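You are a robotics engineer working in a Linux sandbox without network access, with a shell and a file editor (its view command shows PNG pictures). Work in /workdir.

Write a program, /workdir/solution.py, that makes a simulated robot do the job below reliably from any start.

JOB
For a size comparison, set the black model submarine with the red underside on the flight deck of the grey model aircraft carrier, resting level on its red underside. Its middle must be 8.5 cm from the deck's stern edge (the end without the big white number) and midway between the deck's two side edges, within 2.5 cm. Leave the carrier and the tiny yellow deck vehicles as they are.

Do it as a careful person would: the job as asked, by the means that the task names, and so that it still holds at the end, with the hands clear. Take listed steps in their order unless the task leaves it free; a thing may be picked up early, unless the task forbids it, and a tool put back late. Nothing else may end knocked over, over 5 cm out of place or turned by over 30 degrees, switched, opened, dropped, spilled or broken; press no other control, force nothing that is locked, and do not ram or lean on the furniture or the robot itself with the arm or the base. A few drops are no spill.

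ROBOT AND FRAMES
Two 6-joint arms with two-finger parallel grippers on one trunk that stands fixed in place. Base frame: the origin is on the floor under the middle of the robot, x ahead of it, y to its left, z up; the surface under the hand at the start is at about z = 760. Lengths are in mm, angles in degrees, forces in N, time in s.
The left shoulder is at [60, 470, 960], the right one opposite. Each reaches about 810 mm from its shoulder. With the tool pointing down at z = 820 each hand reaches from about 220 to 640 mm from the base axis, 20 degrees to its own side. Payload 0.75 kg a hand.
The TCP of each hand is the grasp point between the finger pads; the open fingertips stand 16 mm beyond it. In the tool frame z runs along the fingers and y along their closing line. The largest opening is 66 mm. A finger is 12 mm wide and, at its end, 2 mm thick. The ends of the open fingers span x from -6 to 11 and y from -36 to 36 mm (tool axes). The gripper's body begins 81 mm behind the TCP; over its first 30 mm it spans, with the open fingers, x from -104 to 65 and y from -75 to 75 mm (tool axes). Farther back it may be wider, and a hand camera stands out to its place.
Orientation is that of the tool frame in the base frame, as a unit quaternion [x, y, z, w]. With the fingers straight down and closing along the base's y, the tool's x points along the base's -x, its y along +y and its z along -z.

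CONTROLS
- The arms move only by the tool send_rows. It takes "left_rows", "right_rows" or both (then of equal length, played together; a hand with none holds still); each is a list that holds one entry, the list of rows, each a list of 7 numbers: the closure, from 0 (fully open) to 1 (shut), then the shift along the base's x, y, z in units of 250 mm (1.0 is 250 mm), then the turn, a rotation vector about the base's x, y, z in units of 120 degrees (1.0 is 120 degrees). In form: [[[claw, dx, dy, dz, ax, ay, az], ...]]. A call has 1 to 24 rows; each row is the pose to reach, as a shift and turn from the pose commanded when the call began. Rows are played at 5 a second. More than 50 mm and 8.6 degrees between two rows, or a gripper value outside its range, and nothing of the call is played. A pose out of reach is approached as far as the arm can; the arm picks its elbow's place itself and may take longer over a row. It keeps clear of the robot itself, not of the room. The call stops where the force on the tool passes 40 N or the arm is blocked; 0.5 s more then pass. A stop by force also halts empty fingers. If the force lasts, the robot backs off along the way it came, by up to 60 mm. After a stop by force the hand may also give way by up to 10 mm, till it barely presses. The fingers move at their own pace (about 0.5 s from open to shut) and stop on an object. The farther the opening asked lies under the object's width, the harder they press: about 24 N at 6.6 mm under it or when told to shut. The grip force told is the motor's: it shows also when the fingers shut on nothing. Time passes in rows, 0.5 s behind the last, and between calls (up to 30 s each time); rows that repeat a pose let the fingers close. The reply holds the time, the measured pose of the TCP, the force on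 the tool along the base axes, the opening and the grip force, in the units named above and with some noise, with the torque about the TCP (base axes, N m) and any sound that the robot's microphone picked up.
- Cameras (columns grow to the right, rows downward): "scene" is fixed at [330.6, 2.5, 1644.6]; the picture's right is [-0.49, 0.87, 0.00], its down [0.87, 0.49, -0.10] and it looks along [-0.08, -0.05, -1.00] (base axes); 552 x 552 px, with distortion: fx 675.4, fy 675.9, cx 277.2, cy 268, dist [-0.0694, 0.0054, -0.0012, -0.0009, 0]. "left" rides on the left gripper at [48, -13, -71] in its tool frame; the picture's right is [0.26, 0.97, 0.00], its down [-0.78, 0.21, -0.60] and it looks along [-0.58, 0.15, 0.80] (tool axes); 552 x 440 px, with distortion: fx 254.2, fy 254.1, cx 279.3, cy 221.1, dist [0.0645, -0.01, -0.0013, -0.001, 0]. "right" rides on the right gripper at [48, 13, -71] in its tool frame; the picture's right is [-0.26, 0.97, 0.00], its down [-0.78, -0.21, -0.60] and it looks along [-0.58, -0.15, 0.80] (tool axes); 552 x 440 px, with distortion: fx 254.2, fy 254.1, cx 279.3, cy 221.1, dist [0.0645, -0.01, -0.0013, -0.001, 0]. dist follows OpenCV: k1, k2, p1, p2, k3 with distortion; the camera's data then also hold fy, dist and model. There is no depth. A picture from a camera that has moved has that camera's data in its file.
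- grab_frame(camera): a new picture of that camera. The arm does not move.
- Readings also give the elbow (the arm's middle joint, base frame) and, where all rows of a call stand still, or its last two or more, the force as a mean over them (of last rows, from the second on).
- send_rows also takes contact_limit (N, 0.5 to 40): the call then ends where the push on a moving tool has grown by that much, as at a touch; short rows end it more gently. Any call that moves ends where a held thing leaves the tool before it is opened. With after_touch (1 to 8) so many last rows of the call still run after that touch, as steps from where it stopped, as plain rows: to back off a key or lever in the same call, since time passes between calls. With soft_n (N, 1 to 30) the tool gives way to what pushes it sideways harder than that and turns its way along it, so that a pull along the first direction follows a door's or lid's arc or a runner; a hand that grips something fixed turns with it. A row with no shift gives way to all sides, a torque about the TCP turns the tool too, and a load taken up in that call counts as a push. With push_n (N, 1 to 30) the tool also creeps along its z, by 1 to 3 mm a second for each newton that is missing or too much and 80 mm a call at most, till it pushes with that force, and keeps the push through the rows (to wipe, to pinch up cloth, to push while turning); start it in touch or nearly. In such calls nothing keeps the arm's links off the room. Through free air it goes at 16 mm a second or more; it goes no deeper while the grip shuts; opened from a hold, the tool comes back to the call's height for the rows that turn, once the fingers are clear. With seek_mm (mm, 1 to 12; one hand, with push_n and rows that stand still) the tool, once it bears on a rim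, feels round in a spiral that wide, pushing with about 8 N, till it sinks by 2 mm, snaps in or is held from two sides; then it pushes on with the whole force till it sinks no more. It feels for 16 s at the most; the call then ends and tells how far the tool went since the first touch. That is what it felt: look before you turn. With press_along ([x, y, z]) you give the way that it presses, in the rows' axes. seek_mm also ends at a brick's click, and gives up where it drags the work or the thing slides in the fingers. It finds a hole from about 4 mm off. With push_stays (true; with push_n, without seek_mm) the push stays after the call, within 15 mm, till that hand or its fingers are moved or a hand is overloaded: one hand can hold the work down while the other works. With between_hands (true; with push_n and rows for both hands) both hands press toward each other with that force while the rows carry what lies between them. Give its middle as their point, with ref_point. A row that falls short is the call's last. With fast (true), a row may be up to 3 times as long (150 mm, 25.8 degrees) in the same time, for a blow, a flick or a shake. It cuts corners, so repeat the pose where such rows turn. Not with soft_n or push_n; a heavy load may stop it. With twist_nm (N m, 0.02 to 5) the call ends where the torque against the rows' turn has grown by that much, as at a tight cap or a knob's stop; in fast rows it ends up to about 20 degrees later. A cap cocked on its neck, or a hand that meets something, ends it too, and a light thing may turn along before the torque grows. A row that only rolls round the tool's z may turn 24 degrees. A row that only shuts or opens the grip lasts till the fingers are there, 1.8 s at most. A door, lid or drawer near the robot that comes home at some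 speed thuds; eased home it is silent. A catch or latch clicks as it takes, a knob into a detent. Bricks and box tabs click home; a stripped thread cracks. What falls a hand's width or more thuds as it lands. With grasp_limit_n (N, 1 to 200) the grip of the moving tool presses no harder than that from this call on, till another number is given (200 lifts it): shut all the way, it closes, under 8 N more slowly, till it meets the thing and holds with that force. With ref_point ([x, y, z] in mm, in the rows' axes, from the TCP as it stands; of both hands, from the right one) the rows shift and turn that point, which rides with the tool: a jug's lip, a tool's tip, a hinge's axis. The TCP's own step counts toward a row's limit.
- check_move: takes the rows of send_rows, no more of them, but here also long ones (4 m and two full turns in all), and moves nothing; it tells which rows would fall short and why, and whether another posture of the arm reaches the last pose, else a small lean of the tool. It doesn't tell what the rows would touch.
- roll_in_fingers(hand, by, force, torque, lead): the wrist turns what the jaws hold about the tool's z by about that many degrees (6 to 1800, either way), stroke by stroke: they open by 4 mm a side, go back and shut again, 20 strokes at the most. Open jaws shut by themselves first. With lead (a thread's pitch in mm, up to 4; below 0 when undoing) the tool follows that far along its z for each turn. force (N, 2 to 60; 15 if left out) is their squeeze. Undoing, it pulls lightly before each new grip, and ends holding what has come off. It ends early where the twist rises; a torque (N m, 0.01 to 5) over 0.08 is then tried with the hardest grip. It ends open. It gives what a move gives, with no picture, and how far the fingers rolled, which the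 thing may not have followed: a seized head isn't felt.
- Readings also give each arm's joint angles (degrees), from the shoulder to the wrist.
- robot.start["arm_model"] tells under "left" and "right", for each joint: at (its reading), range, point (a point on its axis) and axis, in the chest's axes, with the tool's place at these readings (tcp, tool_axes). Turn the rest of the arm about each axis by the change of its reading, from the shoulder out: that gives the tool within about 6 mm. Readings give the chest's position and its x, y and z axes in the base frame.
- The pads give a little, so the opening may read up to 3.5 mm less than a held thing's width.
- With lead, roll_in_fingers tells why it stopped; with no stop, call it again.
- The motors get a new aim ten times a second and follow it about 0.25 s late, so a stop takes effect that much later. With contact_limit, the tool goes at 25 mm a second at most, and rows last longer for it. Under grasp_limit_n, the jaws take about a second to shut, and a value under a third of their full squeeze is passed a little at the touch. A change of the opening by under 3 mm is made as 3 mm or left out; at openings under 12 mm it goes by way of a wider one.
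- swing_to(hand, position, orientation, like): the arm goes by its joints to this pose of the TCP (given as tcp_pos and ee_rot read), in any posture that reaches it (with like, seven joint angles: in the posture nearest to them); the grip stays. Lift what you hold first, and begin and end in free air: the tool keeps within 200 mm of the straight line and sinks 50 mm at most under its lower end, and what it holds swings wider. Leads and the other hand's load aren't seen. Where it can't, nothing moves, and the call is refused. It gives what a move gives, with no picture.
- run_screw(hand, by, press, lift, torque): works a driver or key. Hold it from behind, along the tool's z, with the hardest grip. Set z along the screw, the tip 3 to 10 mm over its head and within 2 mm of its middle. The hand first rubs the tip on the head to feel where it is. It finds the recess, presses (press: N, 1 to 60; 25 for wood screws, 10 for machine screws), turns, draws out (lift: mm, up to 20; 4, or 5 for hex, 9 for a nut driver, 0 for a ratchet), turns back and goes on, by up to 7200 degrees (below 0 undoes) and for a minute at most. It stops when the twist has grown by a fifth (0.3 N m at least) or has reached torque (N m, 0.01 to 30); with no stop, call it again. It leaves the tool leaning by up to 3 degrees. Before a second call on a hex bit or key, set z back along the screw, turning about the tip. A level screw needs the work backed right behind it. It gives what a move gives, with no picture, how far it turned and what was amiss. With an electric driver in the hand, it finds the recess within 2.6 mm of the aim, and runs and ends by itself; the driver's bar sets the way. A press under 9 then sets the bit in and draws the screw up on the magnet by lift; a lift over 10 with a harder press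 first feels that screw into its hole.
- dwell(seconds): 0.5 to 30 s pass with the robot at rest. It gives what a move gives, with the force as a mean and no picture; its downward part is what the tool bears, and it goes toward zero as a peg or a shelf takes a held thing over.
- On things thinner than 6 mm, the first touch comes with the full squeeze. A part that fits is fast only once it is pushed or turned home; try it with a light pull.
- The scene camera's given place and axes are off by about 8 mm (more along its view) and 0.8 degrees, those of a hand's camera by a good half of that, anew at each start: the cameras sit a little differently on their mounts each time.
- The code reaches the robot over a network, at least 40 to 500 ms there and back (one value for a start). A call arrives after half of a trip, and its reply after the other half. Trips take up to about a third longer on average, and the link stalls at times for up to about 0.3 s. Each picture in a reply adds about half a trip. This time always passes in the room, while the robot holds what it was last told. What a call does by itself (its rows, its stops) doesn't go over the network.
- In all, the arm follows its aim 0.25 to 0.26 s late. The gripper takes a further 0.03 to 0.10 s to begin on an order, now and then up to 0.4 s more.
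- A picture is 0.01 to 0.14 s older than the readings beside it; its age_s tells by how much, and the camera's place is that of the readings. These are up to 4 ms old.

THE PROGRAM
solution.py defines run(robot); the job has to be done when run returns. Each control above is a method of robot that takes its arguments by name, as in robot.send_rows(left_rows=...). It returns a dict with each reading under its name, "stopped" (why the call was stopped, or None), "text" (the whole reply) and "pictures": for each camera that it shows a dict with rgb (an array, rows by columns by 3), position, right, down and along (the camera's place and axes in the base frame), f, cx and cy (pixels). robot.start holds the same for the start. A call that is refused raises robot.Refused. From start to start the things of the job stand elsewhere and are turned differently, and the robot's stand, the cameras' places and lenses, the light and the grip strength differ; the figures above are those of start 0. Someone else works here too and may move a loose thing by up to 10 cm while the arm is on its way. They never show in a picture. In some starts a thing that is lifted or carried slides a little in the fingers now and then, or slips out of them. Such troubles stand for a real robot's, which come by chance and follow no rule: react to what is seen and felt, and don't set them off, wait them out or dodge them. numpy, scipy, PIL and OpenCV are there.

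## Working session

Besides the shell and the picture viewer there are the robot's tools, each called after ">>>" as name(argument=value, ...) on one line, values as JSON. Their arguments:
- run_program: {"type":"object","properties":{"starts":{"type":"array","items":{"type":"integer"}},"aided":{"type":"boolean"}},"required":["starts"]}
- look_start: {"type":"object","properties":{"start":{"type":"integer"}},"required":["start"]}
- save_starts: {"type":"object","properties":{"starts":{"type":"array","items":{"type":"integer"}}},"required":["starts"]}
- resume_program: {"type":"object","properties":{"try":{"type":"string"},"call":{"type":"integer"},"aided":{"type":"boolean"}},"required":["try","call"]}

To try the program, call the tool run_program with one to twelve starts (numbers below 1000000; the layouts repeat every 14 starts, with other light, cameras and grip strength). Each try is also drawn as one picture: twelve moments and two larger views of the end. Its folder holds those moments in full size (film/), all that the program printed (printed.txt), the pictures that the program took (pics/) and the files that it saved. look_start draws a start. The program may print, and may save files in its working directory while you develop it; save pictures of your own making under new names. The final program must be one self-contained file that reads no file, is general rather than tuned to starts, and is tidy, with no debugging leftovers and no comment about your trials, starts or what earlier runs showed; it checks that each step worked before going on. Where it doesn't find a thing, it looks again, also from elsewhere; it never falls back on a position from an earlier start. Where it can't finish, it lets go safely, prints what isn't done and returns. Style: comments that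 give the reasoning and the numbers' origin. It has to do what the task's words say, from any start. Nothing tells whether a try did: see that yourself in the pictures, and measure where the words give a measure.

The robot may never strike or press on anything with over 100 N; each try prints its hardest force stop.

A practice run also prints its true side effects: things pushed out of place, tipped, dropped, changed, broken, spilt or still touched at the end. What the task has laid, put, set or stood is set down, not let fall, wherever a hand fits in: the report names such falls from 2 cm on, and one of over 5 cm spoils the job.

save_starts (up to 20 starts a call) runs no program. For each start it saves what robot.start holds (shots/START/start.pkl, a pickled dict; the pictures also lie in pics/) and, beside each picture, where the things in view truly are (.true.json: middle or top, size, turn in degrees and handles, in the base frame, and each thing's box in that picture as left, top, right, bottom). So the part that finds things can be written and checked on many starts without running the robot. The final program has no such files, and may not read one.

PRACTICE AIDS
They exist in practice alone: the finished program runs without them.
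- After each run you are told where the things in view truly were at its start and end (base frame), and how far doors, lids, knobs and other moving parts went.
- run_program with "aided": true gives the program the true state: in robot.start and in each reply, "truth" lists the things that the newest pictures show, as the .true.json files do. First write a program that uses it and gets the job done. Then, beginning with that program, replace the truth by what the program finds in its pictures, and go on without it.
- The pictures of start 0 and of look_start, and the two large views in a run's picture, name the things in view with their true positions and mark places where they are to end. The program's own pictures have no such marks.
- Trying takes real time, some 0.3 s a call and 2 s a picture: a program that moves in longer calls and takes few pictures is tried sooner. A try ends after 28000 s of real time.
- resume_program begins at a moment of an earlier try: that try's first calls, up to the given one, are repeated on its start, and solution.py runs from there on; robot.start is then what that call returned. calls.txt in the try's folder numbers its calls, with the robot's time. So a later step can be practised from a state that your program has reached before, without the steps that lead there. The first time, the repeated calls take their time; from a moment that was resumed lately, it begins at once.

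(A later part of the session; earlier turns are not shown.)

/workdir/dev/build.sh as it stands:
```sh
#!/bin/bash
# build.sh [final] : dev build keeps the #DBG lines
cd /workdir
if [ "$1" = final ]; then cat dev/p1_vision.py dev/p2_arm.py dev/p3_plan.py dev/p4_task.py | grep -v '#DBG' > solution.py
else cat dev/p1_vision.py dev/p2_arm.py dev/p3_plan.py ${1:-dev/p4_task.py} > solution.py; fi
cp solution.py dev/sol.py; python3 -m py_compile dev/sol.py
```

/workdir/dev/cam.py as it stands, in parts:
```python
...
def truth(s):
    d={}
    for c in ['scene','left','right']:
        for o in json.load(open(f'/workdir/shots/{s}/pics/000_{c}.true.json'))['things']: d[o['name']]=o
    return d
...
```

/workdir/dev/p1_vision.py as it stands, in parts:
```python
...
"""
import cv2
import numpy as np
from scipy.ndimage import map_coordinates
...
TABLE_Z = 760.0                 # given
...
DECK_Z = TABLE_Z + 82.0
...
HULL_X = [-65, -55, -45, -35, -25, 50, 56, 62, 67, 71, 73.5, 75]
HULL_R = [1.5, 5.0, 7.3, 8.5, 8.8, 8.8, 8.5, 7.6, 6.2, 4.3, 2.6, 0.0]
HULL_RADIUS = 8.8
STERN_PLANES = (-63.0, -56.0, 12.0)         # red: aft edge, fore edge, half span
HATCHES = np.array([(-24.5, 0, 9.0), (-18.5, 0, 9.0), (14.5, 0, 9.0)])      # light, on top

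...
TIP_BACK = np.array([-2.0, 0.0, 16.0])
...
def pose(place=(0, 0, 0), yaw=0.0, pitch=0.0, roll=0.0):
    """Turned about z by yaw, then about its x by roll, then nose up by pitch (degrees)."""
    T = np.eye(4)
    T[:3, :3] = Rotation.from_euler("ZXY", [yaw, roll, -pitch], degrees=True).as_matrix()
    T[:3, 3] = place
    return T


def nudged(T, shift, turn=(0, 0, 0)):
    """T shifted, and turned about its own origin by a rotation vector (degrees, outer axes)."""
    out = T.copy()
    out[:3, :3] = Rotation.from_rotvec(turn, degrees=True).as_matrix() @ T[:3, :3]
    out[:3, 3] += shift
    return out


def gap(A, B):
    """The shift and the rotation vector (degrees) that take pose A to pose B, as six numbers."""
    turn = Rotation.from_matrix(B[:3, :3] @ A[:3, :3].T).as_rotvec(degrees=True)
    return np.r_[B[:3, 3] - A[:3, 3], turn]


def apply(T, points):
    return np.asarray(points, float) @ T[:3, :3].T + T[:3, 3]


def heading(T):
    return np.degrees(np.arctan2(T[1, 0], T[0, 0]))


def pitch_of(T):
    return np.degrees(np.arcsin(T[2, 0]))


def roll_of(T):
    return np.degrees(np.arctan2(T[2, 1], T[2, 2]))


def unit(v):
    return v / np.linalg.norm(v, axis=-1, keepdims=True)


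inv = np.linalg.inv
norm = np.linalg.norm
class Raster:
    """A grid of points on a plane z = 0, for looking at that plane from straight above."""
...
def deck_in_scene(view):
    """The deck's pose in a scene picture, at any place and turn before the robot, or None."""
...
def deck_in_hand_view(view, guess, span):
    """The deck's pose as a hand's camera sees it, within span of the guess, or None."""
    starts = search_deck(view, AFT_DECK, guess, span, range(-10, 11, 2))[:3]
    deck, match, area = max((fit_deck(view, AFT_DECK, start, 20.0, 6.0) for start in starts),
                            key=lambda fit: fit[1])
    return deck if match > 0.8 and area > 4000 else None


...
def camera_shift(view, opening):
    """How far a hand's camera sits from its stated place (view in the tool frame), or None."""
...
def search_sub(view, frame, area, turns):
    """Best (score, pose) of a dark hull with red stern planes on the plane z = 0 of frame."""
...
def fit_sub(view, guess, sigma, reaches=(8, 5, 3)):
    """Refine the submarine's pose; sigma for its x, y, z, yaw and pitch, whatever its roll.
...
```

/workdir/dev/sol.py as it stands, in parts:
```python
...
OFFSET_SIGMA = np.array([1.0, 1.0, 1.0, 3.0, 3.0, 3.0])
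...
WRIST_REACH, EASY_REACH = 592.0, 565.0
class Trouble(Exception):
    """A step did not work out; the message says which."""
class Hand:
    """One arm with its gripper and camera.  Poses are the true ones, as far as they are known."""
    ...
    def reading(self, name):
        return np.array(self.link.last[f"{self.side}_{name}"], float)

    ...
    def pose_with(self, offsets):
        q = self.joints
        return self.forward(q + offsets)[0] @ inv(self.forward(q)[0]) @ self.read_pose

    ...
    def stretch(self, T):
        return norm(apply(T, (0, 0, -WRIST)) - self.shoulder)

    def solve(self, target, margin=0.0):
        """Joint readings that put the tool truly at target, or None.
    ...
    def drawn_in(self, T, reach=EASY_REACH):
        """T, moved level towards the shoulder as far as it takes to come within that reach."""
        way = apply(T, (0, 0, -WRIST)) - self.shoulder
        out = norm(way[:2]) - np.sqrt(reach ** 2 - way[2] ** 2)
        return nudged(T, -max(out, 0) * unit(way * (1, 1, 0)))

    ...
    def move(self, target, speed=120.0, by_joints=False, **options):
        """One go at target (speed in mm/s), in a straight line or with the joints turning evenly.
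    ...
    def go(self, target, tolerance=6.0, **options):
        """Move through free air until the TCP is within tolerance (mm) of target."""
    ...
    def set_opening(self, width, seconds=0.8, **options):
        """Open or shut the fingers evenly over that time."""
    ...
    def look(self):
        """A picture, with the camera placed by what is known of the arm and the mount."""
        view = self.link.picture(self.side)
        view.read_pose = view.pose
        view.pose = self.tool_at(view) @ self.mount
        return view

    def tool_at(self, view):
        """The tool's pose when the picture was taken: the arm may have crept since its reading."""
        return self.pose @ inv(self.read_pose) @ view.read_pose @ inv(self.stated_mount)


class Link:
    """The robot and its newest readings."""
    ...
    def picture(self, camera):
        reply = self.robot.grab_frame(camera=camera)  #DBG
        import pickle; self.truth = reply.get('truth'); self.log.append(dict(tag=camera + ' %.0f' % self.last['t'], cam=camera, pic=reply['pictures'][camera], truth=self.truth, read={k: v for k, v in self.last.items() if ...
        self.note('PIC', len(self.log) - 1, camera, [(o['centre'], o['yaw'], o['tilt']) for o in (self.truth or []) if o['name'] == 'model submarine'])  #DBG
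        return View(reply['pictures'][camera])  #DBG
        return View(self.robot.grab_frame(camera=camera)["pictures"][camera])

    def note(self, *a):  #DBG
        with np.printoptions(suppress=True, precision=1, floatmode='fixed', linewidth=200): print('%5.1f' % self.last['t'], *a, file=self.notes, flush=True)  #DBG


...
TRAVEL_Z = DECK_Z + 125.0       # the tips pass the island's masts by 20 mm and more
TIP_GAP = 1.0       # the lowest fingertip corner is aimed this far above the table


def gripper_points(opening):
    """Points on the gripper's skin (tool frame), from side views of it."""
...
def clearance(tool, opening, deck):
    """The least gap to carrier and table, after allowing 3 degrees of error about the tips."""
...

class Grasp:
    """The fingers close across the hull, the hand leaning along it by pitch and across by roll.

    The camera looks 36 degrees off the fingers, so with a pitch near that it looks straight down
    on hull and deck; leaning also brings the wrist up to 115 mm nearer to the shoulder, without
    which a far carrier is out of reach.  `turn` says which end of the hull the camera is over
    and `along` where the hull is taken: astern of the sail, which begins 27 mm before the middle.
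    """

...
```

```bash
cd /workdir; python3 - <<'E'
s=open('dev/p1_vision.py').read()
s=s.replace("HULL_R = [1.5, 5.0, 7.3, 8.5, 8.8, 8.8, 8.5, 7.6, 6.2, 4.3, 2.6, 0.0]","HULL_R = [1.5, 5.3, 7.2, 8.5, 8.9, 8.9, 8.6, 7.8, 6.6, 4.6, 2.7, 0.0]")
s=s.replace("HULL_RADIUS = 8.8","HULL_RADIUS = 9.0").replace("(-63.0, -56.0, 12.0) ","(-63.0, -56.6, 12.0) ")
s=s.replace("[(-24.5, 0, 9.0), (-18.5, 0, 9.0), (14.5, 0, 9.0)])      #","[(-24.2, 0, 9.3), (-18.2, 0, 9.3), (14.8, 0, 9.3)])      #")
open('dev/p1_vision.py','w').write(s)

s=open('dev/p3_plan.py').read()
s=s.replace('''TIP_GAP = 1.0       # the lowest fingertip corner is aimed this far above the table
''','''# The carrier stands loose and is light: a fingertip that opens on its deck drags it round.  So
# the lower tip stays this far above whatever the hull lies on, twice the error of the height.
TIP_GAP = 2.0
LEAST_OPENING = 28.0            # 5 mm to either side of the hull
''')
a=s.index('class Grasp:')
s=s[:a]+'''def grip_depth(roll, opening):
    """How far the tips (2 mm thick) may pass the hull's axis, with the hand leaning by roll."""
    roll = np.radians(abs(roll))
    return (HULL_RADIUS - TIP_GAP - (opening / 2 + 2) * np.sin(roll)) / np.cos(roll)


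class Grasp:
    """The fingers close across the hull, the hand leaning along it by pitch and across by roll.

    The camera looks 36 degrees off the fingers, so with a pitch near that it looks straight down
    on hull and deck; leaning also brings the wrist up to 130 mm nearer to the shoulder, without
    which a far carrier is out of reach.  `turn` says which end of the hull the camera is over
    and `along` where the hull is taken: astern of the sail, which begins 27 mm before the middle.
    The tips pass the hull's axis by `depth`.  All this is in the submarine's own frame.
    """

    def __init__(self, hand, turn, pitch, roll, along, opening, depth):
        self.hand, self.turn, self.opening = hand, turn, opening
        self.up = pose(roll=roll)[:3, 2]
        lean = pose(roll=roll) @ pose(yaw=turn, pitch=pitch) @ pose(roll=180)
        self.in_sub = nudged(lean, (along, 0, 0) - (depth + apply(lean, TIP_BACK) @ self.up) * self.up)
        self.text = f"{hand.side} turn {turn} pitch {pitch} roll {roll:.0f} along {along} open {opening} depth {depth:.1f}"  #DBG

    def over(self, sub, height):
        """The tool's pose that much above its last, coming down in the plane of its fingers."""
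        tool, up = sub @ self.in_sub, sub[:3, :3] @ self.up
        # The lowest 25 mm are straight; above them the arm need not stretch any farther.
        reach = max(self.hand.stretch(nudged(tool, 25 * up)), self.hand.stretch(tool), EASY_REACH)
        return self.hand.drawn_in(nudged(tool, up * height / up[2]), reach)

    def strain(self, sub):
        return max(self.hand.stretch(sub @ self.in_sub) - EASY_REACH, 0)

    def joints_at(self, sub, opening, deck):
        """The joints with the hull there; None if the way down is out of reach or obstructed."""
        top = TRAVEL_Z - sub[2, 3]
        if (all(clearance(self.over(sub, height), opening, deck) > 0
                for height in np.arange(0, top, 20))
                and self.hand.solve(self.over(sub, top), margin=3.0) is not None):
            return self.hand.solve(self.over(sub, 0), margin=3.0)
        return None


def plan_move(hands, sub, goals, deck):
    """The cheapest (grasp, goal) that works both at the submarine and at one of the goals.

    goals are (extra cost, pose).  A cost of 1 is about as bad as a degree of sideways lean.
    """
    choices = []
    for (extra, goal), lean, opening in product(goals, range(-20, 21, 5), (40, 34, LEAST_OPENING)):
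        roll = lean - roll_of(sub)
        end_lean = roll + roll_of(goal)
        depth = min(grip_depth(lean, opening), grip_depth(end_lean, LEAST_OPENING), 5.5)
        if depth > 2.5:             # by more than the error of the height
            cost = extra + 0.6 * max(abs(lean), abs(end_lean)) + 2 * (5.5 - depth) + 0.4 * (40 - opening)
            choices += [(cost + 0.4 * abs(pitch - 30) + 0.3 * abs(along + 5), goal,
                         (hand, turn, pitch, roll, along, opening, depth))
                        for hand, turn, pitch, along in product(
                            hands, (0, 180), (0, 10, 20, 25, 30, 35, 40), (10, -5, -20))]
    best, least = None, np.inf
    for cost, goal, values in sorted(choices, key=lambda choice: choice[0]):
        if cost >= least:
            break
        grasp = Grasp(*values)
        strains = grasp.strain(sub), grasp.strain(goal)
        cost += 0.7 * sum(strains)
        if cost >= least or max(strains) > WRIST_REACH - EASY_REACH:
            continue
        first = grasp.joints_at(sub, grasp.opening, deck)
        last = None if first is None else grasp.joints_at(goal, LEAST_OPENING, deck)
        if last is not None:
            # A nearly straight wrist is twitchy, and a long turn swings the load about.
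            cost += max(25 - min(first[4], last[4]), 0) + 0.1 * max(abs(last - first).max() - 60, 0)
            if cost < least:
                best, least = (grasp, goal), cost
    return best
'''
open('dev/p3_plan.py','w').write(s)
s=open('dev/p1_vision.py').read()
s=s.replace('import cv2\n','from itertools import product\n\nimport cv2\n',1)
open('dev/p1_vision.py','w').write(s)
E
cat > dev/p4_task.py <<'E'


# ---------------------------------------------------------------------------------------------
# The job
# ---------------------------------------------------------------------------------------------
PARKING = [(300, 560, 1080), (120, 250, 1100)]      # for the left hand; the right one mirrors it
TABLE_AREA = Raster(120, 760, -620, 620, 2.0)
NEAR_AREA = Raster(-210, 210, -160, 160, 1.5)       # round a submarine moved by up to 100 mm
KEEL = np.array([(-30, 0, 0), (50, 0, 0)])          # the hull is full width between these


def level(T):
    return pose(T[:3, 3], heading(T))


class Job:
    def __init__(self, robot):
        self.link = Link(robot)
        self.hands = [Hand(self.link, side) for side in ("left", "right")]
        self.deck = self.sub = None
        self.note = self.link.note  #DBG

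    @property
    def goal(self):
        return self.deck @ pose((0, 0, HULL_RADIUS))

    def rise(self, hand):
        here = hand.pose
        if here[2, 3] < TRAVEL_Z - 10:
            hand.go(hand.drawn_in(nudged(here, (0, 0, TRAVEL_Z - here[2, 3]))))

    def park(self, hand, spot=PARKING[0]):
        self.rise(hand)
        place = np.multiply(spot, (1, np.sign(hand.shoulder[1]), 1))
        hand.go(pose(place, yaw=180, roll=180), tolerance=25, speed=200, by_joints=True)

    def overview(self):
        for hand in self.hands[::-1]:
            self.park(hand)
        view = self.link.picture("scene")
        self.deck = deck_in_scene(view)
        score, self.sub = search_sub(view, pose((0, 0, TABLE_Z + HULL_RADIUS)), TABLE_AREA, range(0, 360, 4))
        self.note('scene deck', self.deck[:3, 3], heading(self.deck), 'sub', score, self.sub[:3, 3], heading(self.sub))  #DBG

    def survey(self, grasp, goal):
        hand = grasp.hand
        hand.set_opening(40)
        hand.go(grasp.over(goal, TRAVEL_Z - goal[2, 3]), by_joints=True)
        view = hand.look()
        view.pose = hand.stated_mount
        shift = camera_shift(view, hand.opening)
        self.note('camera shift', shift)  #DBG
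        if shift is None:
            raise Trouble("the fingertips are not seen")
        hand.mount = nudged(hand.stated_mount, shift)
        view.pose = hand.tool_at(view) @ hand.mount
        seen = deck_in_hand_view(view, self.deck, 120)
        if seen is None:
            raise Trouble("the deck is not seen")
        in_tool = inv(hand.pose) @ seen

        def residuals(offsets):
            miss = gap(self.deck, hand.pose_with(offsets) @ in_tool)
            return np.r_[miss / (10, 10, 1.5, 0.7, 0.7, 0.7), offsets / OFFSET_SIGMA]

        hand.offsets = least_squares(residuals, hand.offsets).x
        deck = level(hand.pose @ in_tool)
        self.note('offsets', hand.offsets, 'deck before', gap(self.deck, seen), 'after', gap(self.deck, hand.pose @ in_tool))  #DBG
        self.sub = deck @ inv(self.deck) @ self.sub
        self.deck = deck

    def spot_sub(self, view, guess, z_sigma=4.0):
        sigma = (5, 5, z_sigma, 3, 1.5)
        sub, quality, marked = fit_sub(view, guess, sigma)
        if not (marked and quality > 0.7):
            rough = search_sub(view, level(guess), NEAR_AREA, range(0, 360, 4))[1]
            sub, quality, marked = fit_sub(view, rough, sigma)
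        self.note('spot', round(quality, 2), marked, sub[:3, 3], np.array([heading(sub), pitch_of(sub), roll_of(sub)]), 'moved', gap(guess, sub))  #DBG
        return sub if marked and quality > 0.55 else None

    def approach(self, grasp):
        """Come down on the hull in steps, looking at each; False if it is not where it was."""
        hand, planned = grasp.hand, self.sub
        hand.set_opening(grasp.opening)
        top = TRAVEL_Z - self.sub[2, 3]
        for height in [top] + [h for h in (110, 55, 25) if h < top - 30]:
            hand.go(grasp.over(self.sub, height), speed=80)
            sub = self.spot_sub(hand.look(), self.sub)
            if sub is None:
                hand.go(grasp.over(self.sub, top))
                sub = self.spot_sub(hand.look(), self.sub)
                if sub is None:
                    raise Trouble("the submarine is not seen")
                self.sub = sub
                return False
            change = gap(planned, sub)
            if norm(change[:3]) > 8 or norm(change[3:]) > 4:
                hand.go(grasp.over(self.sub, top))
                self.sub = sub
                return False
            self.sub = sub
        for _ in range(3):
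            stopped = hand.move(grasp.over(self.sub, 0), speed=25, contact_limit=20)
            sub = self.spot_sub(hand.look(), self.sub)
            miss = gap(hand.pose, grasp.over(sub, 0))
            self.note('down', stopped, miss, hand.reading('contact_force'))  #DBG
            self.sub = sub
            if miss[2] > -1.5:
                break
        return True

    def grip(self, hand):
        hand.set_opening(15, 1.6)
        hand.set_opening(0, 0.2)
        self.held = inv(hand.pose) @ self.sub
        self.check_held(hand)

    def check_held(self, hand):
        view = hand.look()
        tool = hand.tool_at(view)
        sub, quality, marked = fit_sub(view, tool @ self.held, (5, 3, 3, 3, 3))
        self.note('held', round(quality, 2), marked, hand.opening, sub[:3, 3], np.array([heading(sub), pitch_of(sub), roll_of(sub)]), 'moved', gap(tool @ self.held, sub))  #DBG
        self.held = inv(tool) @ sub
        if hand.opening < 10:
            raise Trouble("dropped")
        return view

    def carry(self, grasp, goal):
        hand = grasp.hand
        hand.go(grasp.over(self.sub, 30), speed=50)
        self.check_held(hand)
        lifted = grasp.over(self.sub, goal[2, 3] + 35 - self.sub[2, 3])
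        hand.go(lifted, speed=60)
        above = grasp.over(goal, 35)
        side = nudged(above, self.deck[:3, 1] * (self.deck[:3, 1] @ (lifted - above)[:3, 3]))
        hand.go(side, speed=60)
        hand.go(above, speed=60)

    def set_down(self, grasp, roll=0):
        hand = grasp.hand
        for height in (35, 14):
            hand.go(nudged(self.goal @ pose(roll=roll), (0, 0, height)) @ inv(self.held), speed=40, tolerance=4)
            view = self.check_held(hand)
            seen = deck_in_hand_view(view, self.deck, 20)
            self.note('deck from', height, seen is not None and gap(self.deck, seen))  #DBG
            if seen is not None:
                self.deck = level(seen)
        for _ in range(5):
            tool = hand.pose
            keel = apply(tool @ self.held, KEEL)[:, 2].min() - HULL_RADIUS - self.deck[2, 3]
            tips = apply(tool, gripper_points(LEAST_OPENING))[:, 2].min() - self.deck[2, 3]
            room = min(keel, tips - 1)
            self.note('keel', keel, 'tips', tips, hand.reading('contact_force'))  #DBG
            if room < 1.2:
                break
            hand.move(nudged(tool, (0, 0, -room + (0.4 if room < 6 else 3))), speed=15)
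        self.check_held(hand)
        self.sub = hand.pose @ self.held
        hand.set_opening(LEAST_OPENING, 2.0)
        hand.look()  #DBG
        up = -unit(np.cross(hand.pose[:3, 1], np.cross(hand.pose[:3, 1], (0, 0, 1))))
        hand.go(nudged(hand.pose, 25 * up), speed=30)
        hand.set_opening(40)
        hand.go(grasp.over(level(self.sub), 70), speed=60)
        view = hand.look()
        seen = deck_in_hand_view(view, self.deck, 20)
        self.note('deck after', seen is not None and gap(self.deck, seen))  #DBG
        if seen is not None:
            self.deck = level(seen)
        self.sub[2, 3] = self.goal[2, 3]
        self.sub = self.spot_sub(view, self.sub, 1.5)
        self.note('result', (inv(self.goal) @ self.sub)[:3, 3], roll_of(self.sub))  #DBG

    def transfer(self, roll=0):
        for _ in range(4):
            goals = [(0, self.goal @ pose(roll=roll))]
            grasp, goal = plan_move(self.hands[:1], self.sub, goals, self.deck)
            self.note(grasp.text)  #DBG
            if not grasp.hand.surveyed:
                self.survey(grasp, goal)
                grasp.hand.surveyed = True
            elif self.approach(grasp):
                break
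        self.grip(grasp.hand)
        if self.sub[2, 3] < DECK_Z:
            self.carry(grasp, goal)
        else:
            grasp.hand.go(grasp.over(self.sub, 35), speed=40)
        self.set_down(grasp, roll)


def run(robot):
    job = Job(robot)
    try:
        job.overview()
        for roll in (0, 3, -3, 6, -6, 9, 0, -10, 0):
            job.note('=== roll', roll)
            job.transfer(roll)
    except Trouble as trouble:
        print(trouble)
    job.link.picture("scene")
E
python3 - <<'E'
s=open('/workdir/dev/p2_arm.py').read()
s=s.replace("[(o['centre'], o['yaw'], o['tilt']) for o in (self.truth or []) if o['name'] == 'model submarine'])","[(o.get('centre', o.get('top')), o['yaw'], o.get('tilt')) for o in (self.truth or []) if o['name'] in ('model submarine', 'aft flight deck')])")
s=s.replace("print('%5.1f' % self.last['t'], *a,","print('%5.1f' % self.last['t'], *[round(float(x), 2) if isinstance(x, (float, np.floating)) else x for x in a],")
open('/workdir/dev/p2_arm.py','w').write(s)
E
cat > dev/t4.py <<'E'
import sys,time,pickle;sys.path.insert(0,'/workdir/dev')
from sol import *
from cam import truth
import os;os.chdir('/tmp')
class R:pass
for s in range(14):
  for ro in map(int,sys.argv[1:]):
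    r=R();r.start=pickle.load(open(f'/workdir/shots/{s}/start.pkl','rb'));T=truth(s);link=Link(r);hands=[Hand(link,h) for h in('left','right')]
    deck=pose(T['aft flight deck']['top'],T['aft flight deck']['yaw']+180);sub=pose(np.array(T['model submarine']['centre'])-(0,0,8),T['model submarine']['yaw']+180,roll=ro)
    t=time.time();goal=deck@pose((0,0,9));p=plan_move(hands,sub,[(0,goal)],deck)
    print(s,ro,(inv(deck)@sub)[:2,3].round(),p and (p[0].text,p[0].hand.solve(sub@p[0].in_sub).round()[2:5],p[0].hand.solve(goal@p[0].in_sub).round()[2:5]),round(time.time()-t,1))
E
dev/build.sh; python3 dev/t4.py 0 15 -15 | sed 's/array//g'
```

```text
0 0 [   0. -163.] ('left turn 0 pitch 30 roll 0 along -5 open 40 depth 5.5', ([96., 39., 25.]), ([57., 26., 56.])) 0.1
0 15 [   0. -163.] ('right turn 180 pitch 30 roll -10 along -5 open 40 depth 4.3', ([103.,  39.,  18.]), ([52., 32., 67.])) 2.2
0 -15 [   0. -163.] ('left turn 0 pitch 30 roll 10 along -5 open 40 depth 4.3', ([93., 42., 31.]), ([67., 21., 43.])) 0.1
1 0 [ 115. -157.] ('left turn 180 pitch 10 roll 5 along -5 open 40 depth 5.1', ([95., -5., 60.]), ([116.,  -9.,  60.])) 1.2
1 15 [ 115. -157.] ('left turn 180 pitch 20 roll -10 along -5 open 40 depth 4.3', ([85., -3., 74.]), ([104.,   0.,  77.])) 0.4
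1 -15 [ 115. -157.] None 1.2
2 0 [ 147. -171.] ('left turn 0 pitch 40 roll 15 along -20 open 28.0 depth 3.0', ([54., 22., 25.]), ([50., 35., 45.])) 2.0
2 15 [ 147. -171.] None 0.1
2 -15 [ 147. -171.] None 1.3
3 0 [ -14. -166.] ('left turn 0 pitch 30 roll 0 along -5 open 40 depth 5.5', ([102.,  46.,  28.]), ([54., 28., 60.])) 0.0
3 15 [ -14. -166.] ('left turn 0 pitch 40 roll -10 along -5 open 40 depth 4.3', ([109.,  85.,  23.]), ([51., 43., 65.])) 0.5
3 -15 [ -14. -166.] ('left turn 0 pitch 30 roll 10 along -5 open 40 depth 4.3', ([99., 46., 34.]), ([66., 25., 46.])) 0.0
4 0 [  86. -189.] ('left turn 180 pitch 10 roll 0 along -5 open 40 depth 5.5', ([102.,   1.,  56.]), ([115.,  -4.,  62.])) 2.1
4 15 [  86. -189.] ('left turn 180 pitch 30 roll -10 along -5 open 40 depth 4.3', ([83., -0., 83.]), ([98., -3., 87.])) 0.1
4 -15 [  86. -189.] ('left turn 180 pitch 10 roll 5 along -5 open 40 depth 3.2', ([103.,  12.,  56.]), ([116.,  -9.,  61.])) 3.5
5 0 [   0. -175.] ('left turn 0 pitch 40 roll 10 along -20 open 40 depth 3.2', ([95., 71., 20.]), ([43., 34., 52.])) 1.2
5 15 [   0. -175.] None 0.1
5 -15 [   0. -175.] ('left turn 0 pitch 40 roll 15 along -20 open 40 depth 3.0', ([89., 61., 31.]), ([50., 35., 45.])) 0.7
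6 0 [  94. -141.] ('left turn 0 pitch 30 roll 15 along -5 open 28.0 depth 3.0', ([64.,  6., 29.]), ([56., 18., 44.])) 0.6
6 15 [  94. -141.] ('left turn 0 pitch 35 roll -0 along -5 open 28.0 depth 3.0', ([69., 16., 22.]), ([41., 31., 61.])) 0.3
6 -15 [  94. -141.] None 0.7
7 0 [ 123. -174.] ('left turn 0 pitch 30 roll 0 along -5 open 40 depth 5.5', ([69., 26., 37.]), ([54., 28., 60.])) 0.1
7 15 [ 123. -174.] ('left turn 0 pitch 30 roll -5 along -20 open 40 depth 3.2', ([79., 16., 25.]), ([51., 30., 66.])) 0.7
7 -15 [ 123. -174.] ('left turn 0 pitch 30 roll 15 along -5 open 40 depth 3.0', ([69., 26., 37.]), ([71., 23., 39.])) 0.1
8 0 [ 124. -171.] ('left turn 180 pitch 10 roll 0 along -5 open 40 depth 5.5', ([106.,   1.,  54.]), ([125.,  -5.,  59.])) 1.8
8 15 [ 124. -171.] ('left turn 180 pitch 30 roll -10 along -5 open 40 depth 4.3', ([87., -1., 81.]), ([110.,  -5.,  82.])) 0.1
8 -15 [ 124. -171.] ('left turn 180 pitch 0 roll 15 along -5 open 40 depth 3.0', ([114.,   0.,  41.]), ([136., -21.,  44.])) 3.2
9 0 [   6. -160.] ('left turn 0 pitch 30 roll 0 along -5 open 40 depth 5.5', ([94., 37., 26.]), ([57., 26., 56.])) 0.0
9 15 [   6. -160.] ('left turn 0 pitch 40 roll -10 along -5 open 40 depth 4.3', ([102.,  81.,  17.]), ([57., 43., 59.])) 2.2
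9 -15 [   6. -160.] ('left turn 0 pitch 30 roll 10 along -5 open 40 depth 4.3', ([91., 41., 32.]), ([67., 21., 43.])) 0.0
10 0 [ 161. -162.] ('left turn 0 pitch 25 roll 5 along -5 open 40 depth 5.1', ([77., 12., 33.]), ([82., 23., 46.])) 0.1
10 15 [ 161. -162.] ('left turn 0 pitch 30 roll -10 along -5 open 40 depth 4.3', ([82., 21., 26.]), ([72., 35., 62.])) 0.0
10 -15 [ 161. -162.] ('left turn 0 pitch 10 roll 15 along -5 open 40 depth 3.0', ([56.,  5., 60.]), ([80., -4., 48.])) 0.4
11 0 [  67. -176.] ('left turn 0 pitch 30 roll 0 along -5 open 40 depth 5.5', ([85., 34., 31.]), ([54., 28., 60.])) 0.0
11 15 [  67. -176.] ('left turn 0 pitch 40 roll -10 along -5 open 40 depth 4.3', ([94., 68., 20.]), ([51., 43., 65.])) 1.1
11 -15 [  67. -176.] ('left turn 0 pitch 30 roll 10 along -5 open 40 depth 4.3', ([82., 37., 36.]), ([66., 25., 46.])) 0.1
12 0 [ 118. -198.] ('left turn 0 pitch 30 roll 0 along -5 open 40 depth 5.5', ([75., 27., 33.]), ([54., 28., 60.])) 0.0
12 15 [ 118. -198.] ('left turn 0 pitch 30 roll -5 along -5 open 40 depth 3.2', ([80., 13., 24.]), ([46., 29., 68.])) 1.4
12 -15 [ 118. -198.] ('left turn 0 pitch 30 roll 10 along -5 open 40 depth 4.3', ([72., 31., 39.]), ([65., 25., 46.])) 0.0
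13 0 [ -24. -142.] ('left turn 0 pitch 30 roll 10 along -5 open 28.0 depth 4.3', ([95., 34., 20.]), ([50., 20., 52.])) 0.8
13 15 [ -24. -142.] ('left turn 0 pitch 40 roll -0 along -20 open 28.0 depth 3.0', ([105.,  98.,  16.]), ([53., 39., 55.])) 0.6
13 -15 [ -24. -142.] None 0.9
```

>>> run_program(starts=[10], aided=true)

```text
start 10: the program ran to its end; ended at 478 s after 272 calls; force stops 0; side effects: none; picture: runs/008_start10/film.png
truly, at the start (base frame, mm): model submarine middle [300.0, -76.0, 777.0], turned 90.0 degrees; aft flight deck top [462.0, 85.0, 842.0], turned 90.0 degrees; tiny tow tractor middle [461.0, -138.0, 847.0], turned 90.0 degrees; tiny tow tractor middle [478.0, -144.0, 847.0], turned 90.0 degrees; tiny fire truck middle [474.0, -172.0, 849.0], turned 90.0 degrees; tiny crash crane middle [477.0, -88.0, 852.0], turned 90.0 degrees; sprue stub middle [472.0, -182.0, 848.0], turned 90.0 degrees; sprue stub middle [480.0, -152.0, 844.0], turned 90.0 degrees; model aircraft carrier middle [464.0, -104.0, 856.0], turned 90.0 degrees; wooden display base middle [449.0, -119.0, 775.0], turned 90.0 degrees; history plaque middle [524.0, -261.0, 786.0], turned 90.0 degrees; aircraft sprue middle [576.0, -156.0, 778.0], turned 90.0 degrees; tiny folded-wing radar plane middle [595.0, -103.0, 772.0], turned 90.0 degrees; tiny narrow delta jet middle [603.0, -136.0, 769.0], turned 90.0 degrees; tiny short-winged fighter middle [602.0, -174.0, 768.0], turned 90.0 degrees; tiny wide delta jet middle [600.0, -210.0, 768.0], turned 90.0 degrees
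truly, at the end (base frame, mm): model submarine middle [471.0, 89.0, 859.0], turned 87.0 degrees; aft flight deck top [467.0, 87.0, 842.0], turned 87.0 degrees; thick dark runner with an end pin middle [569.0, 112.0, 765.0], turned 90.0 degrees; tiny crash crane middle [472.0, -87.0, 852.0], turned 88.0 degrees; dark T-shaped runner middle [579.0, 95.0, 765.0], turned 90.0 degrees; model aircraft carrier middle [460.0, -102.0, 856.0], turned 87.0 degrees; plain light sprue rod middle [571.0, 159.0, 764.0], turned 90.0 degrees; long light runner with a short branch middle [592.0, 120.0, 765.0], turned 90.0 degrees; long light runner with a long branch middle [603.0, 114.0, 765.0], turned 90.0 degrees; short thin dark sprue rod middle [602.0, 73.0, 764.0], turned 90.0 degrees; sprue corner middle [603.0, 37.0, 762.0], turned 90.0 degrees; sprue stub middle [569.0, -32.0, 767.0], turned 90.0 degrees; sprue stub middle [586.0, -27.0, 762.0], turned 90.0 degrees; tiny forklift middle [582.0, -36.0, 765.0], turned 90.0 degrees; tiny tow tractor middle [455.0, -135.0, 847.0], turned 86.0 degrees; sprue stub middle [599.0, -24.0, 762.0], turned 90.0 degrees
truly, parts that move: turntable platter turns from 0 (shut) to 360 (open) degrees: -0 at the start, -0 to -0 on the way, -0 at the end; turntable switch slides from 0 (shut) to 10 (open) mm: 0 at the start, 0 to 0 on the way, 0 at the end; dial turns from 0 (shut) to 355 (open) degrees: 0 at the start, 0 to 0 on the way, 0 at the end; booklet cover turns from 0 (shut) to 180 (open) degrees: -0 at the start, -0 to -0 on the way, -0 at the end
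```

```bash
cd /workdir; d=$(ls -d runs/* | tail -1); echo $d; grep -v '  go \|  opening' $d/notes.txt | cut -c1-150 | head -75
```

```text
runs/008_start10
 14.0 PIC 0 scene [([300.0, -76.0, 777.0], 90.0, 0), ([462.0, 85.0, 842.0], 90.0, None)]
 14.0 scene deck [456.1  72.9 842.0] -90.56 sub 0.59 [294.0 -88.0 769.0] -88.0
 14.0 === roll 0
 14.0 left turn 0 pitch 30 roll 5 along -5 open 40 depth 5.1
 42.1 PIC 1 left [([300.0, -76.0, 777.0], 90.0, 0), ([462.0, 85.0, 842.0], 90.0, None)]
 42.1 camera shift [-1.1 -2.0  2.3]
 42.1 offsets [ 0.3 -0.3 -0.3  2.4  1.4  1.3] deck before [13.7 14.9 -5.4  1.5 -2.9 -0.7] after [-1.8  5.3 -0.2 -0.1 -0.2  0.0]
 42.1 left turn 0 pitch 30 roll 5 along -5 open 40 depth 5.1
 50.3 PIC 2 left [([300.0, -76.0, 777.0], 90.0, 0), ([462.0, 85.0, 842.0], 90.0, None)]
 50.3 spot 0.95 True [286.8 -82.8 768.8] [-90.5  -0.1  -1.4] moved [-5.4 -0.0  0.0  0.1  1.4 -2.5]
 52.9 PIC 3 left [([300.0, -76.0, 777.0], 90.0, 0), ([462.0, 85.0, 842.0], 90.0, None)]
 52.9 spot 0.96 True [287.2 -81.8 768.5] [-90.5   0.1  -0.3] moved [ 0.4  1.0 -0.4 -0.1 -1.1  0.1]
 55.4 PIC 4 left [([300.0, -76.0, 777.0], 90.0, 0), ([462.0, 85.0, 842.0], 90.0, None)]
 55.4 spot 0.91 True [287.3 -81.2 768.8] [-90.6   0.2  -0.0] moved [ 0.0  0.6  0.4 -0.1 -0.3 -0.1]
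 57.4 PIC 5 left [([300.0, -76.0, 777.0], 90.0, 0), ([462.0, 85.0, 842.0], 90.0, None)]
 57.4 spot 0.95 True [287.2 -81.2 768.8] [-90.6   0.2  -0.4] moved [-0.0 -0.0  0.0 -0.0  0.3 -0.0]
 59.9 PIC 6 left [([300.0, -76.0, 777.0], 90.0, 0), ([462.0, 85.0, 842.0], 90.0, None)]
 59.9 spot 0.93 True [287.2 -80.9 768.5] [-90.6   0.2  -1.0] moved [-0.0  0.3 -0.4  0.0  0.6  0.0]
 59.9 down None [-2.9  1.5 -2.4  0.7  1.0  0.0] [-3.7  4.8  5.6]
 62.0 PIC 7 left [([300.0, -76.0, 777.0], 90.0, 0), ([462.0, 85.0, 842.0], 90.0, None)]
 62.0 spot 0.96 True [287.0 -80.8 768.3] [-90.6   0.1  -1.3] moved [-0.2  0.1 -0.1  0.1  0.3  0.0]
 62.0 down None [-1.2 -0.8  0.7  0.0  0.5 -0.4] [-5.6 11.8  5.2]
 66.8 PIC 8 left [([300.0, -76.0, 777.0], 90.0, 0), ([462.0, 85.0, 842.0], 90.0, None)]
 66.8 held 0.87 True 16.9 [287.4 -80.9 768.7] [-90.4   0.1  -1.8] moved [ 1.1 -1.2  0.9 -0.1  0.5  0.1]
 69.7 PIC 9 left [([296.0, -78.0, 804.0], 90.0, 3), ([462.0, 85.0, 842.0], 90.0, None)]
 69.7 held 0.97 True 16.9 [282.6 -82.9 795.3] [-90.9  -2.7  -2.4] moved [ 0.2 -0.0 -3.8  2.7  0.2  0.3]
 85.8 PIC 10 left [([463.0, 88.0, 891.0], 90.0, 2), ([462.0, 85.0, 842.0], 90.0, None)]
 85.8 held 0.86 True 16.9 [452.8  80.1 884.2] [-90.7  -1.0  -1.0] moved [-0.2  0.1 -0.5  0.5  0.6 -0.0]
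 85.8 deck from 35 [ 0.6  0.8  6.4  4.6  0.4 -0.7]
 89.5 PIC 11 left [([463.0, 89.0, 878.0], 89.0, 3), ([462.0, 85.0, 842.0], 90.0, None)]
 89.5 held 0.89 True 16.9 [452.8  81.3 870.5] [-91.2   0.7   0.4] moved [ 0.0 -0.0  0.0 -0.2 -0.3  0.0]
 89.5 deck from 14 [-0.2 -0.1 -6.0 -0.2 -1.3  0.1]
 89.5 keel 19.27 tips 24.26 [-1.2 -0.4  4.1]
 93.5 keel 3.73 tips 8.79 [ 1.3 -1.0  5.1]
 95.0 keel 0.96 tips 6.1 [ 2.4 -1.0  6.6]
 95.0 PIC 12 left [([464.0, 89.0, 860.0], 89.0, 3), ([462.0, 85.0, 842.0], 90.0, None)]
 95.0 held 0.82 True 16.9 [453.5  81.6 852.3] [-91.1   1.3  -0.1] moved [-0.1 -0.0  0.4 -0.4  0.5 -0.0]
 99.0 PIC 13 left [([464.0, 89.0, 859.0], 89.0, 2), ([462.0, 85.0, 842.0], 90.0, None)]
105.8 PIC 14 left [([464.0, 89.0, 859.0], 89.0, 2), ([462.0, 85.0, 842.0], 90.0, None)]
105.8 deck after [-0.7 -0.1 -0.3 -0.4 -0.4  0.6]
105.8 spot 0.71 True [453.8  80.8 852.2] [-91.1  -0.0   0.3] moved [-0.5  0.6  1.2  1.3 -0.4  0.1]
105.8 result [-2.1 -0.4  1.2] 0.3
105.8 === roll 3
105.8 left turn 0 pitch 30 roll -0 along -5 open 40 depth 5.5
113.2 PIC 15 left [([464.0, 89.0, 859.0], 89.0, 2), ([462.0, 85.0, 842.0], 90.0, None)]
113.2 spot 0.96 True [453.9  80.6 852.2] [-91.0  -0.2  -0.1] moved [ 0.1 -0.2  0.0  0.1  0.4  0.0]
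115.6 PIC 16 left [([464.0, 89.0, 859.0], 89.0, 2), ([462.0, 85.0, 842.0], 90.0, None)]
115.6 spot 0.94 True [454.0  81.1 852.2] [-91.1  -0.2  -0.0] moved [ 0.1  0.4 -0.1  0.0 -0.0 -0.0]
117.7 PIC 17 left [([464.0, 89.0, 859.0], 89.0, 2), ([462.0, 85.0, 842.0], 90.0, None)]
117.7 spot 0.96 True [454.1  81.1 851.9] [-91.1  -0.1   1.1] moved [ 0.1  0.0 -0.2 -0.2 -1.1 -0.0]
120.6 PIC 18 left [([464.0, 89.0, 859.0], 89.0, 2), ([462.0, 85.0, 842.0], 90.0, None)]
120.6 spot 0.94 True [453.8  80.9 851.8] [-91.1  -0.2   0.5] moved [-0.2 -0.2 -0.2  0.1  0.6 -0.0]
120.6 down None [ 0.9 -1.1 -0.0  0.3  0.5 -0.0] [ 3.1 -1.3  5.4]
125.2 PIC 19 left [([459.0, 89.0, 859.0], 89.0, 20), ([462.0, 85.0, 842.0], 90.0, None)]
125.2 held 0.75 True 16.9 [451.5  81.1 851.1] [-92.1  -1.3  18.5] moved [ -1.9  -0.9   0.1   0.6 -17.9  -1.2]
130.6 PIC 20 left [([464.0, 89.0, 892.0], 91.0, 5), ([462.0, 85.0, 842.0], 90.0, None)]
130.6 held 0.69 True 16.9 [452.9  81.0 883.8] [-90.1  -1.4   3.3] moved [-0.7 -0.1 -2.1  1.4 -0.2 -0.3]
130.6 deck from 35 False
134.3 PIC 21 left [([462.0, 90.0, 871.0], 91.0, 4), ([462.0, 85.0, 842.0], 90.0, None)]
134.3 held 0.82 True 16.9 [451.9  81.3 863.3] [-89.9   0.1   3.1] moved [ 0.1 -0.1  0.3 -0.5 -0.2  0.4]
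134.3 deck from 14 False
134.3 keel 13.0 tips 13.33 [ 3.4 -2.2  5.1]
137.7 keel 3.22 tips 3.69 [ 1.8 -1.5  5.0]
139.0 keel 1.61 tips 2.1 [ 2.4 -0.9  4.9]
139.0 PIC 22 left [([463.0, 90.0, 860.0], 91.0, 4), ([462.0, 85.0, 842.0], 90.0, None)]
139.0 held 0.87 True 16.9 [452.0  81.6 852.4] [-90.0   0.5   2.2] moved [-0.2 -0.0 -0.1 -0.1  0.9 -0.0]
143.9 PIC 23 left [([468.0, 90.0, 859.0], 90.0, 5), ([468.0, 85.0, 842.0], 89.0, None)]
151.2 PIC 24 left [([461.0, 90.0, 858.0], 88.0, 26), ([467.0, 85.0, 842.0], 87.0, None)]
151.2 deck after [ 5.6 -0.3 -0.2 -0.4 -0.3 -3.2]
151.2 spot 0.79 True [453.4  81.6 851.2] [-92.2   0.2  17.3] moved [  0.9   1.2   0.4  -0.1 -15.2  -1.8]
151.2 result [-2.7 -6.5  0.4] 17.33
151.2 === roll -3
151.2 left turn 0 pitch 30 roll -7 along -5 open 40 depth 3.2
156.6 PIC 25 left [([461.0, 90.0, 858.0], 88.0, 26), ([467.0, 85.0, 842.0], 87.0, None)]
156.6 spot 0.94 True [454.7  81.5 851.4] [-92.8  -0.1  25.1] moved [ 1.3 -0.1  0.2 -0.0 -7.8 -0.6]
```

```bash
cd /workdir; cat > dev/brief.py <<'E'
import sys,re
# one line per step: truth next to the estimates
prev=None
for l in open(sys.argv[1]+'/notes.txt'):
    l=l.rstrip();w=l.split()
    if w[1]=='PIC':
        t=re.findall(r'\(\[(.*?)\], (\S+), (\S+)\)',l);cur=' | '.join(a.replace('.0','').replace(',','')+' y'+b.replace('.0','')+(' t'+c if c!='None' else '') for a,b,c in t)
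        if cur!=prev and cur: print('   P'+w[2],cur)
        prev=cur
    elif w[1] in ('===','result','down','keel') or 'turn' in l: print(l[:110])
    elif w[1]=='held': print('     held',w[2],re.findall(r'\[(.*?)\]',l)[1])
E
python3 dev/brief.py runs/008_start10 | tail -n +42;  grep '  go \|  opening\|PIC' runs/008_start10/notes.txt | awk '$1>119 && $1<152' | cut -c1-150
```

```text
   P30 462 89 859 y88 t24 | 467 85 842 y87
     held 0.89 -93.1   0.1  22.8
   P31 470 89 890 y87 t1 | 466 86 842 y88
     held 0.78 -93.3  -0.6  -3.5
   P32 469 89 872 y87 t1 | 466 86 842 y88
     held 0.89 -93.5  -0.2  -3.0
182.7 keel 13.31 tips 17.64 [ 2.7 -1.8  4.4]
185.8 keel 2.05 tips 6.41 [-0.5  0.9  3.9]
187.1 keel 0.77 tips 5.11 [0.0 0.3 5.0]
   P33 468 89 859 y87 t1 | 466 86 842 y88
     held 0.89 -93.5  -0.2  -2.9
   P34 467 89 859 y87 t2 | 466 86 842 y88
198.1 result [-1.3 -2.2  0.5] 0.47
198.1 === roll 6
198.1 left turn 0 pitch 30 roll -0 along -5 open 40 depth 5.5
210.6 down None [ 1.3  0.9 -1.5  0.0  0.3 -0.0] [1.5 0.2 4.7]
   P40 462 89 859 y87 t15 | 466 86 842 y88
     held 0.82 -94.2  -0.7  14.1
   P41 469 90 894 y88 t7 | 466 86 842 y88
     held 0.7 -92.8  -0.6   5.8
   P42 467 90 872 y89 t7 | 466 86 842 y88
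     held 0.89 -92.3   0.5   5.8
225.5 keel 13.27 tips 13.4 [ 3.0 -2.3  4.7]
229.7 keel 4.01 tips 4.02 [ 3.0 -1.6  4.9]
231.1 keel 1.53 tips 1.62 [ 3.1 -1.6  5.7]
   P43 467 91 860 y89 t7 | 466 86 842 y88
     held 0.89 -91.8   0.4   5.4
   P44 469 90 859 y88 t18 | 471 85 842 y86
   P45 466 90 858 y87 t25 | 470 85 842 y86
242.0 result [-2.9 -3.7  0.4] 22.68
242.0 === roll -6
242.0 left turn 0 pitch 30 roll -8 along -5 open 28.0 depth 3.0
   P49 466 90 858 y87 t25 | 470 85 842 y85
255.2 down None [ 1.6 -0.5  0.2  0.5 -0.8 -0.3] [-10.9   7.8   4.7]
   P50 467 90 860 y87 t10 | 470 85 842 y85
     held 0.75 -93.1  -0.4   7.3
   P51 475 87 892 y86 t3 | 470 85 842 y86
     held 0.87 -94.5  -0.2  -4.9
   P52 474 89 877 y84 t4 | 470 85 842 y86
     held 0.92 -95.9   0.4  -5.9
267.5 keel 13.33 tips 17.26 [-14.5   9.6   0.3]
271.2 keel 2.55 tips 6.56 [ 3.0 -3.2  4.8]
272.6 keel 0.85 tips 4.85 [ 1.2 -0.2  4.9]
   P53 472 90 863 y85 t4 | 470 85 842 y86
     held 0.93 -95.8   0.2  -5.6
   P54 471 90 859 y85 t8 | 470 85 842 y86
283.2 result [-3.0 -2.3  0.8] -8.58
283.2 === roll 9
283.2 left turn 0 pitch 30 roll -1 along -5 open 40 depth 3.2
296.5 down None [ 1.3 -0.2 -0.5  0.2  0.2  0.2] [ 3.4 -1.6  5.4]
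   P60 466 90 859 y84 t12 | 469 85 842 y86
     held 0.76 -96.5  -1.1  11.5
   P61 469 90 890 y86 t10 | 469 85 842 y86
     held 0.6 -96.1  -1.9   9.0
   P62 473 88 872 y87 t10 | 469 85 842 y86
     held 0.77 -93.5   2.0   9.5
314.6 keel 13.91 tips 14.79 [-17.9   9.2   1.2]
318.8 keel 2.32 tips 3.17 [-12.6   6.5   3.5]
320.1 keel 1.93 tips 2.78 [-11.1   7.2   4.9]
321.5 keel 1.36 tips 2.18 [-8.5  5.6  5.9]
   P63 471 89 860 y87 t10 | 469 85 842 y86
     held 0.75 -93.8   0.9   8.9
   P64 477 88 859 y86 t6 | 473 85 842 y86
   P65 475 88 859 y84 t9 | 472 85 842 y84
334.1 result [-1.3  1.7  0.5] 7.9
334.1 === roll 0
334.1 left turn 0 pitch 30 roll -3 along -5 open 40 depth 5.1
346.8 down None [-0.3 -0.5 -0.1  0.7  0.4 -0.3] [ 2.5 -1.0  5.4]
   P70 473 88 858 y84 t23 | 476 85 842 y82
     held 0.78 -96.7  -0.9  22.1
   P71 474 89 889 y83 t3 | 475 85 842 y83
     held 0.71 -97.7  -4.2  -0.2
   P72 475 88 872 y84 t1 | 475 85 842 y83
     held 0.92 -96.3   0.2  -0.2
361.4 keel 13.55 tips 16.32 [-14.1   7.3  -1.5]
365.2 keel 7.92 tips 10.88 [ 2.7 -2.4  4.7]
366.7 keel 2.67 tips 5.53 [ 3.6 -2.4  5.3]
368.0 keel 0.67 tips 3.66 [ 5.9 -2.7  6.6]
   P73 476 88 860 y85 t2 | 475 85 842 y83
     held 0.9 -96.2   0.1   0.4
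   P74 482 87 859 y84 t11 | 477 85 842 y82
   P75 481 87 859 y83 t10 | 477 85 842 y82
380.7 result [-1.2  0.4  1.1] -10.34
380.7 === roll -10
380.7 left turn 0 pitch 30 roll 10 along -5 open 40 depth 5.5
393.8 down None [-0.2 -1.6 -1.6  0.1 -0.0 -0.4] [ 2.6 -1.6  5.1]
396.1 down None [-2.5  1.1 -0.6  0.2  0.5  0.1] [-15.7  11.3   0.6]
   P81 483 87 859 y83 t11 | 477 85 842 y82
     held 0.76 -97.7  -0.7 -11.3
   P82 479 88 891 y81 t10 | 476 85 842 y82
     held 0.88 -99.0   0.3 -10.8
   P83 480 89 872 y82 t9 | 476 85 842 y82
     held 0.86 -98.8   0.1  -9.8
410.4 keel 14.41 tips 16.66 [-0.1  0.5  4.2]
413.6 keel 3.26 tips 5.5 [ 3.7 -1.7  5.1]
414.9 keel 1.01 tips 3.21 [ 3.8 -1.1  6.3]
   P84 480 88 859 y82 t9 | 476 85 842 y82
     held 0.85 -98.8   0.4  -9.7
   P85 480 88 859 y83 t16 | 474 85 842 y83
   P86 479 88 859 y83 t16 | 473 85 842 y83
426.0 result [-1.7  1.0 -0.7] -14.27
426.0 === roll 0
426.0 left turn 0 pitch 30 roll 9 along -5 open 40 depth 4.5
438.4 down None [ 0.1  0.2 -0.5  0.1 -0.3  0.2] [ 4.1 -1.6  4.4]
   P91 480 88 858 y83 t25 | 471 85 842 y84
     held 0.87 -97.8  -0.2 -25.3
   P92 474 88 893 y83 t1 | 471 86 842 y84
     held 0.77 -97.6  -0.8  -0.9
   P93 475 88 868 y84 t2 | 471 86 842 y84
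     held 0.85 -96.5  -1.1   1.3
457.6 keel 8.86 tips 10.48 [-3.8  2.7  2.8]
460.9 keel 4.29 tips 5.95 [ 2.5 -2.0  5.1]
462.4 keel 0.86 tips 2.37 [0.7 1.2 6.2]
   P94 475 87 860 y84 t2 | 471 86 842 y84
     held 0.81 -96.6  -1.0   1.5
   P95 472 88 859 y86 t0 | 469 86 842 y86
   P96 471 89 859 y87 t0 | 467 87 842 y87
475.8 result [-0.2  1.4  0.4] 1.53
120.6 PIC 18 left [([464.0, 89.0, 859.0], 89.0, 2), ([462.0, 85.0, 842.0], 90.0, None)]
124.1    opening 15 17.2 16.3 None
125.2    opening 0 16.9 32.3 None
125.2 PIC 19 left [([459.0, 89.0, 859.0], 89.0, 20), ([462.0, 85.0, 842.0], 90.0, None)]
128.6    go left [454.0  86.0 896.0] miss [-2.4  2.9 -1.3 -0.1  0.3  0.5] None [-1.4 -0.4 -8.7] [ 35.7  32.9  79.2  27.6  52.8 108.1]
130.6    go left [457.0  86.0 894.0] miss [ 0.2 -0.8 -0.1  0.0  0.0 -0.9] None [-16.6   9.8  -0.9] [ 32.3  39.2  70.1  33.8  67.0 113.6]
130.6 PIC 20 left [([464.0, 89.0, 892.0], 91.0, 5), ([462.0, 85.0, 842.0], 90.0, None)]
134.3    go left [457.0  86.0 875.0] miss [ 1.4 -1.4  1.2 -0.6 -0.2 -0.2] None [ 3.4 -2.2  5.1] [ 31.9  40.8  71.9  35.7  64.8 110.6]
134.3 PIC 21 left [([462.0, 90.0, 871.0], 91.0, 4), ([462.0, 85.0, 842.0], 90.0, None)]
139.0 PIC 22 left [([463.0, 90.0, 860.0], 91.0, 4), ([462.0, 85.0, 842.0], 90.0, None)]
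143.9    opening 28.0 28.9 0.0 None
143.9 PIC 23 left [([468.0, 90.0, 859.0], 90.0, 5), ([468.0, 85.0, 842.0], 89.0, None)]
147.1    go left [462.0  88.0 886.0] miss [-3.0  1.7 -0.7  0.1  0.2  0.1] None [ 8.9 -6.1 -5.2] [ 31.4  41.6  67.9  35.3  67.7 111.8]
149.3    opening 40 40.6 0.1 None
151.2    go left [453.0  85.0 932.0] miss [ 1.7  1.0  3.8 -0.3 -0.5  0.5] None [ 19.2 -11.0  -1.5] [ 35.7  30.3  77.4  26.4  57.4 112.0]
151.2 PIC 24 left [([461.0, 90.0, 858.0], 88.0, 26), ([467.0, 85.0, 842.0], 87.0, None)]
```

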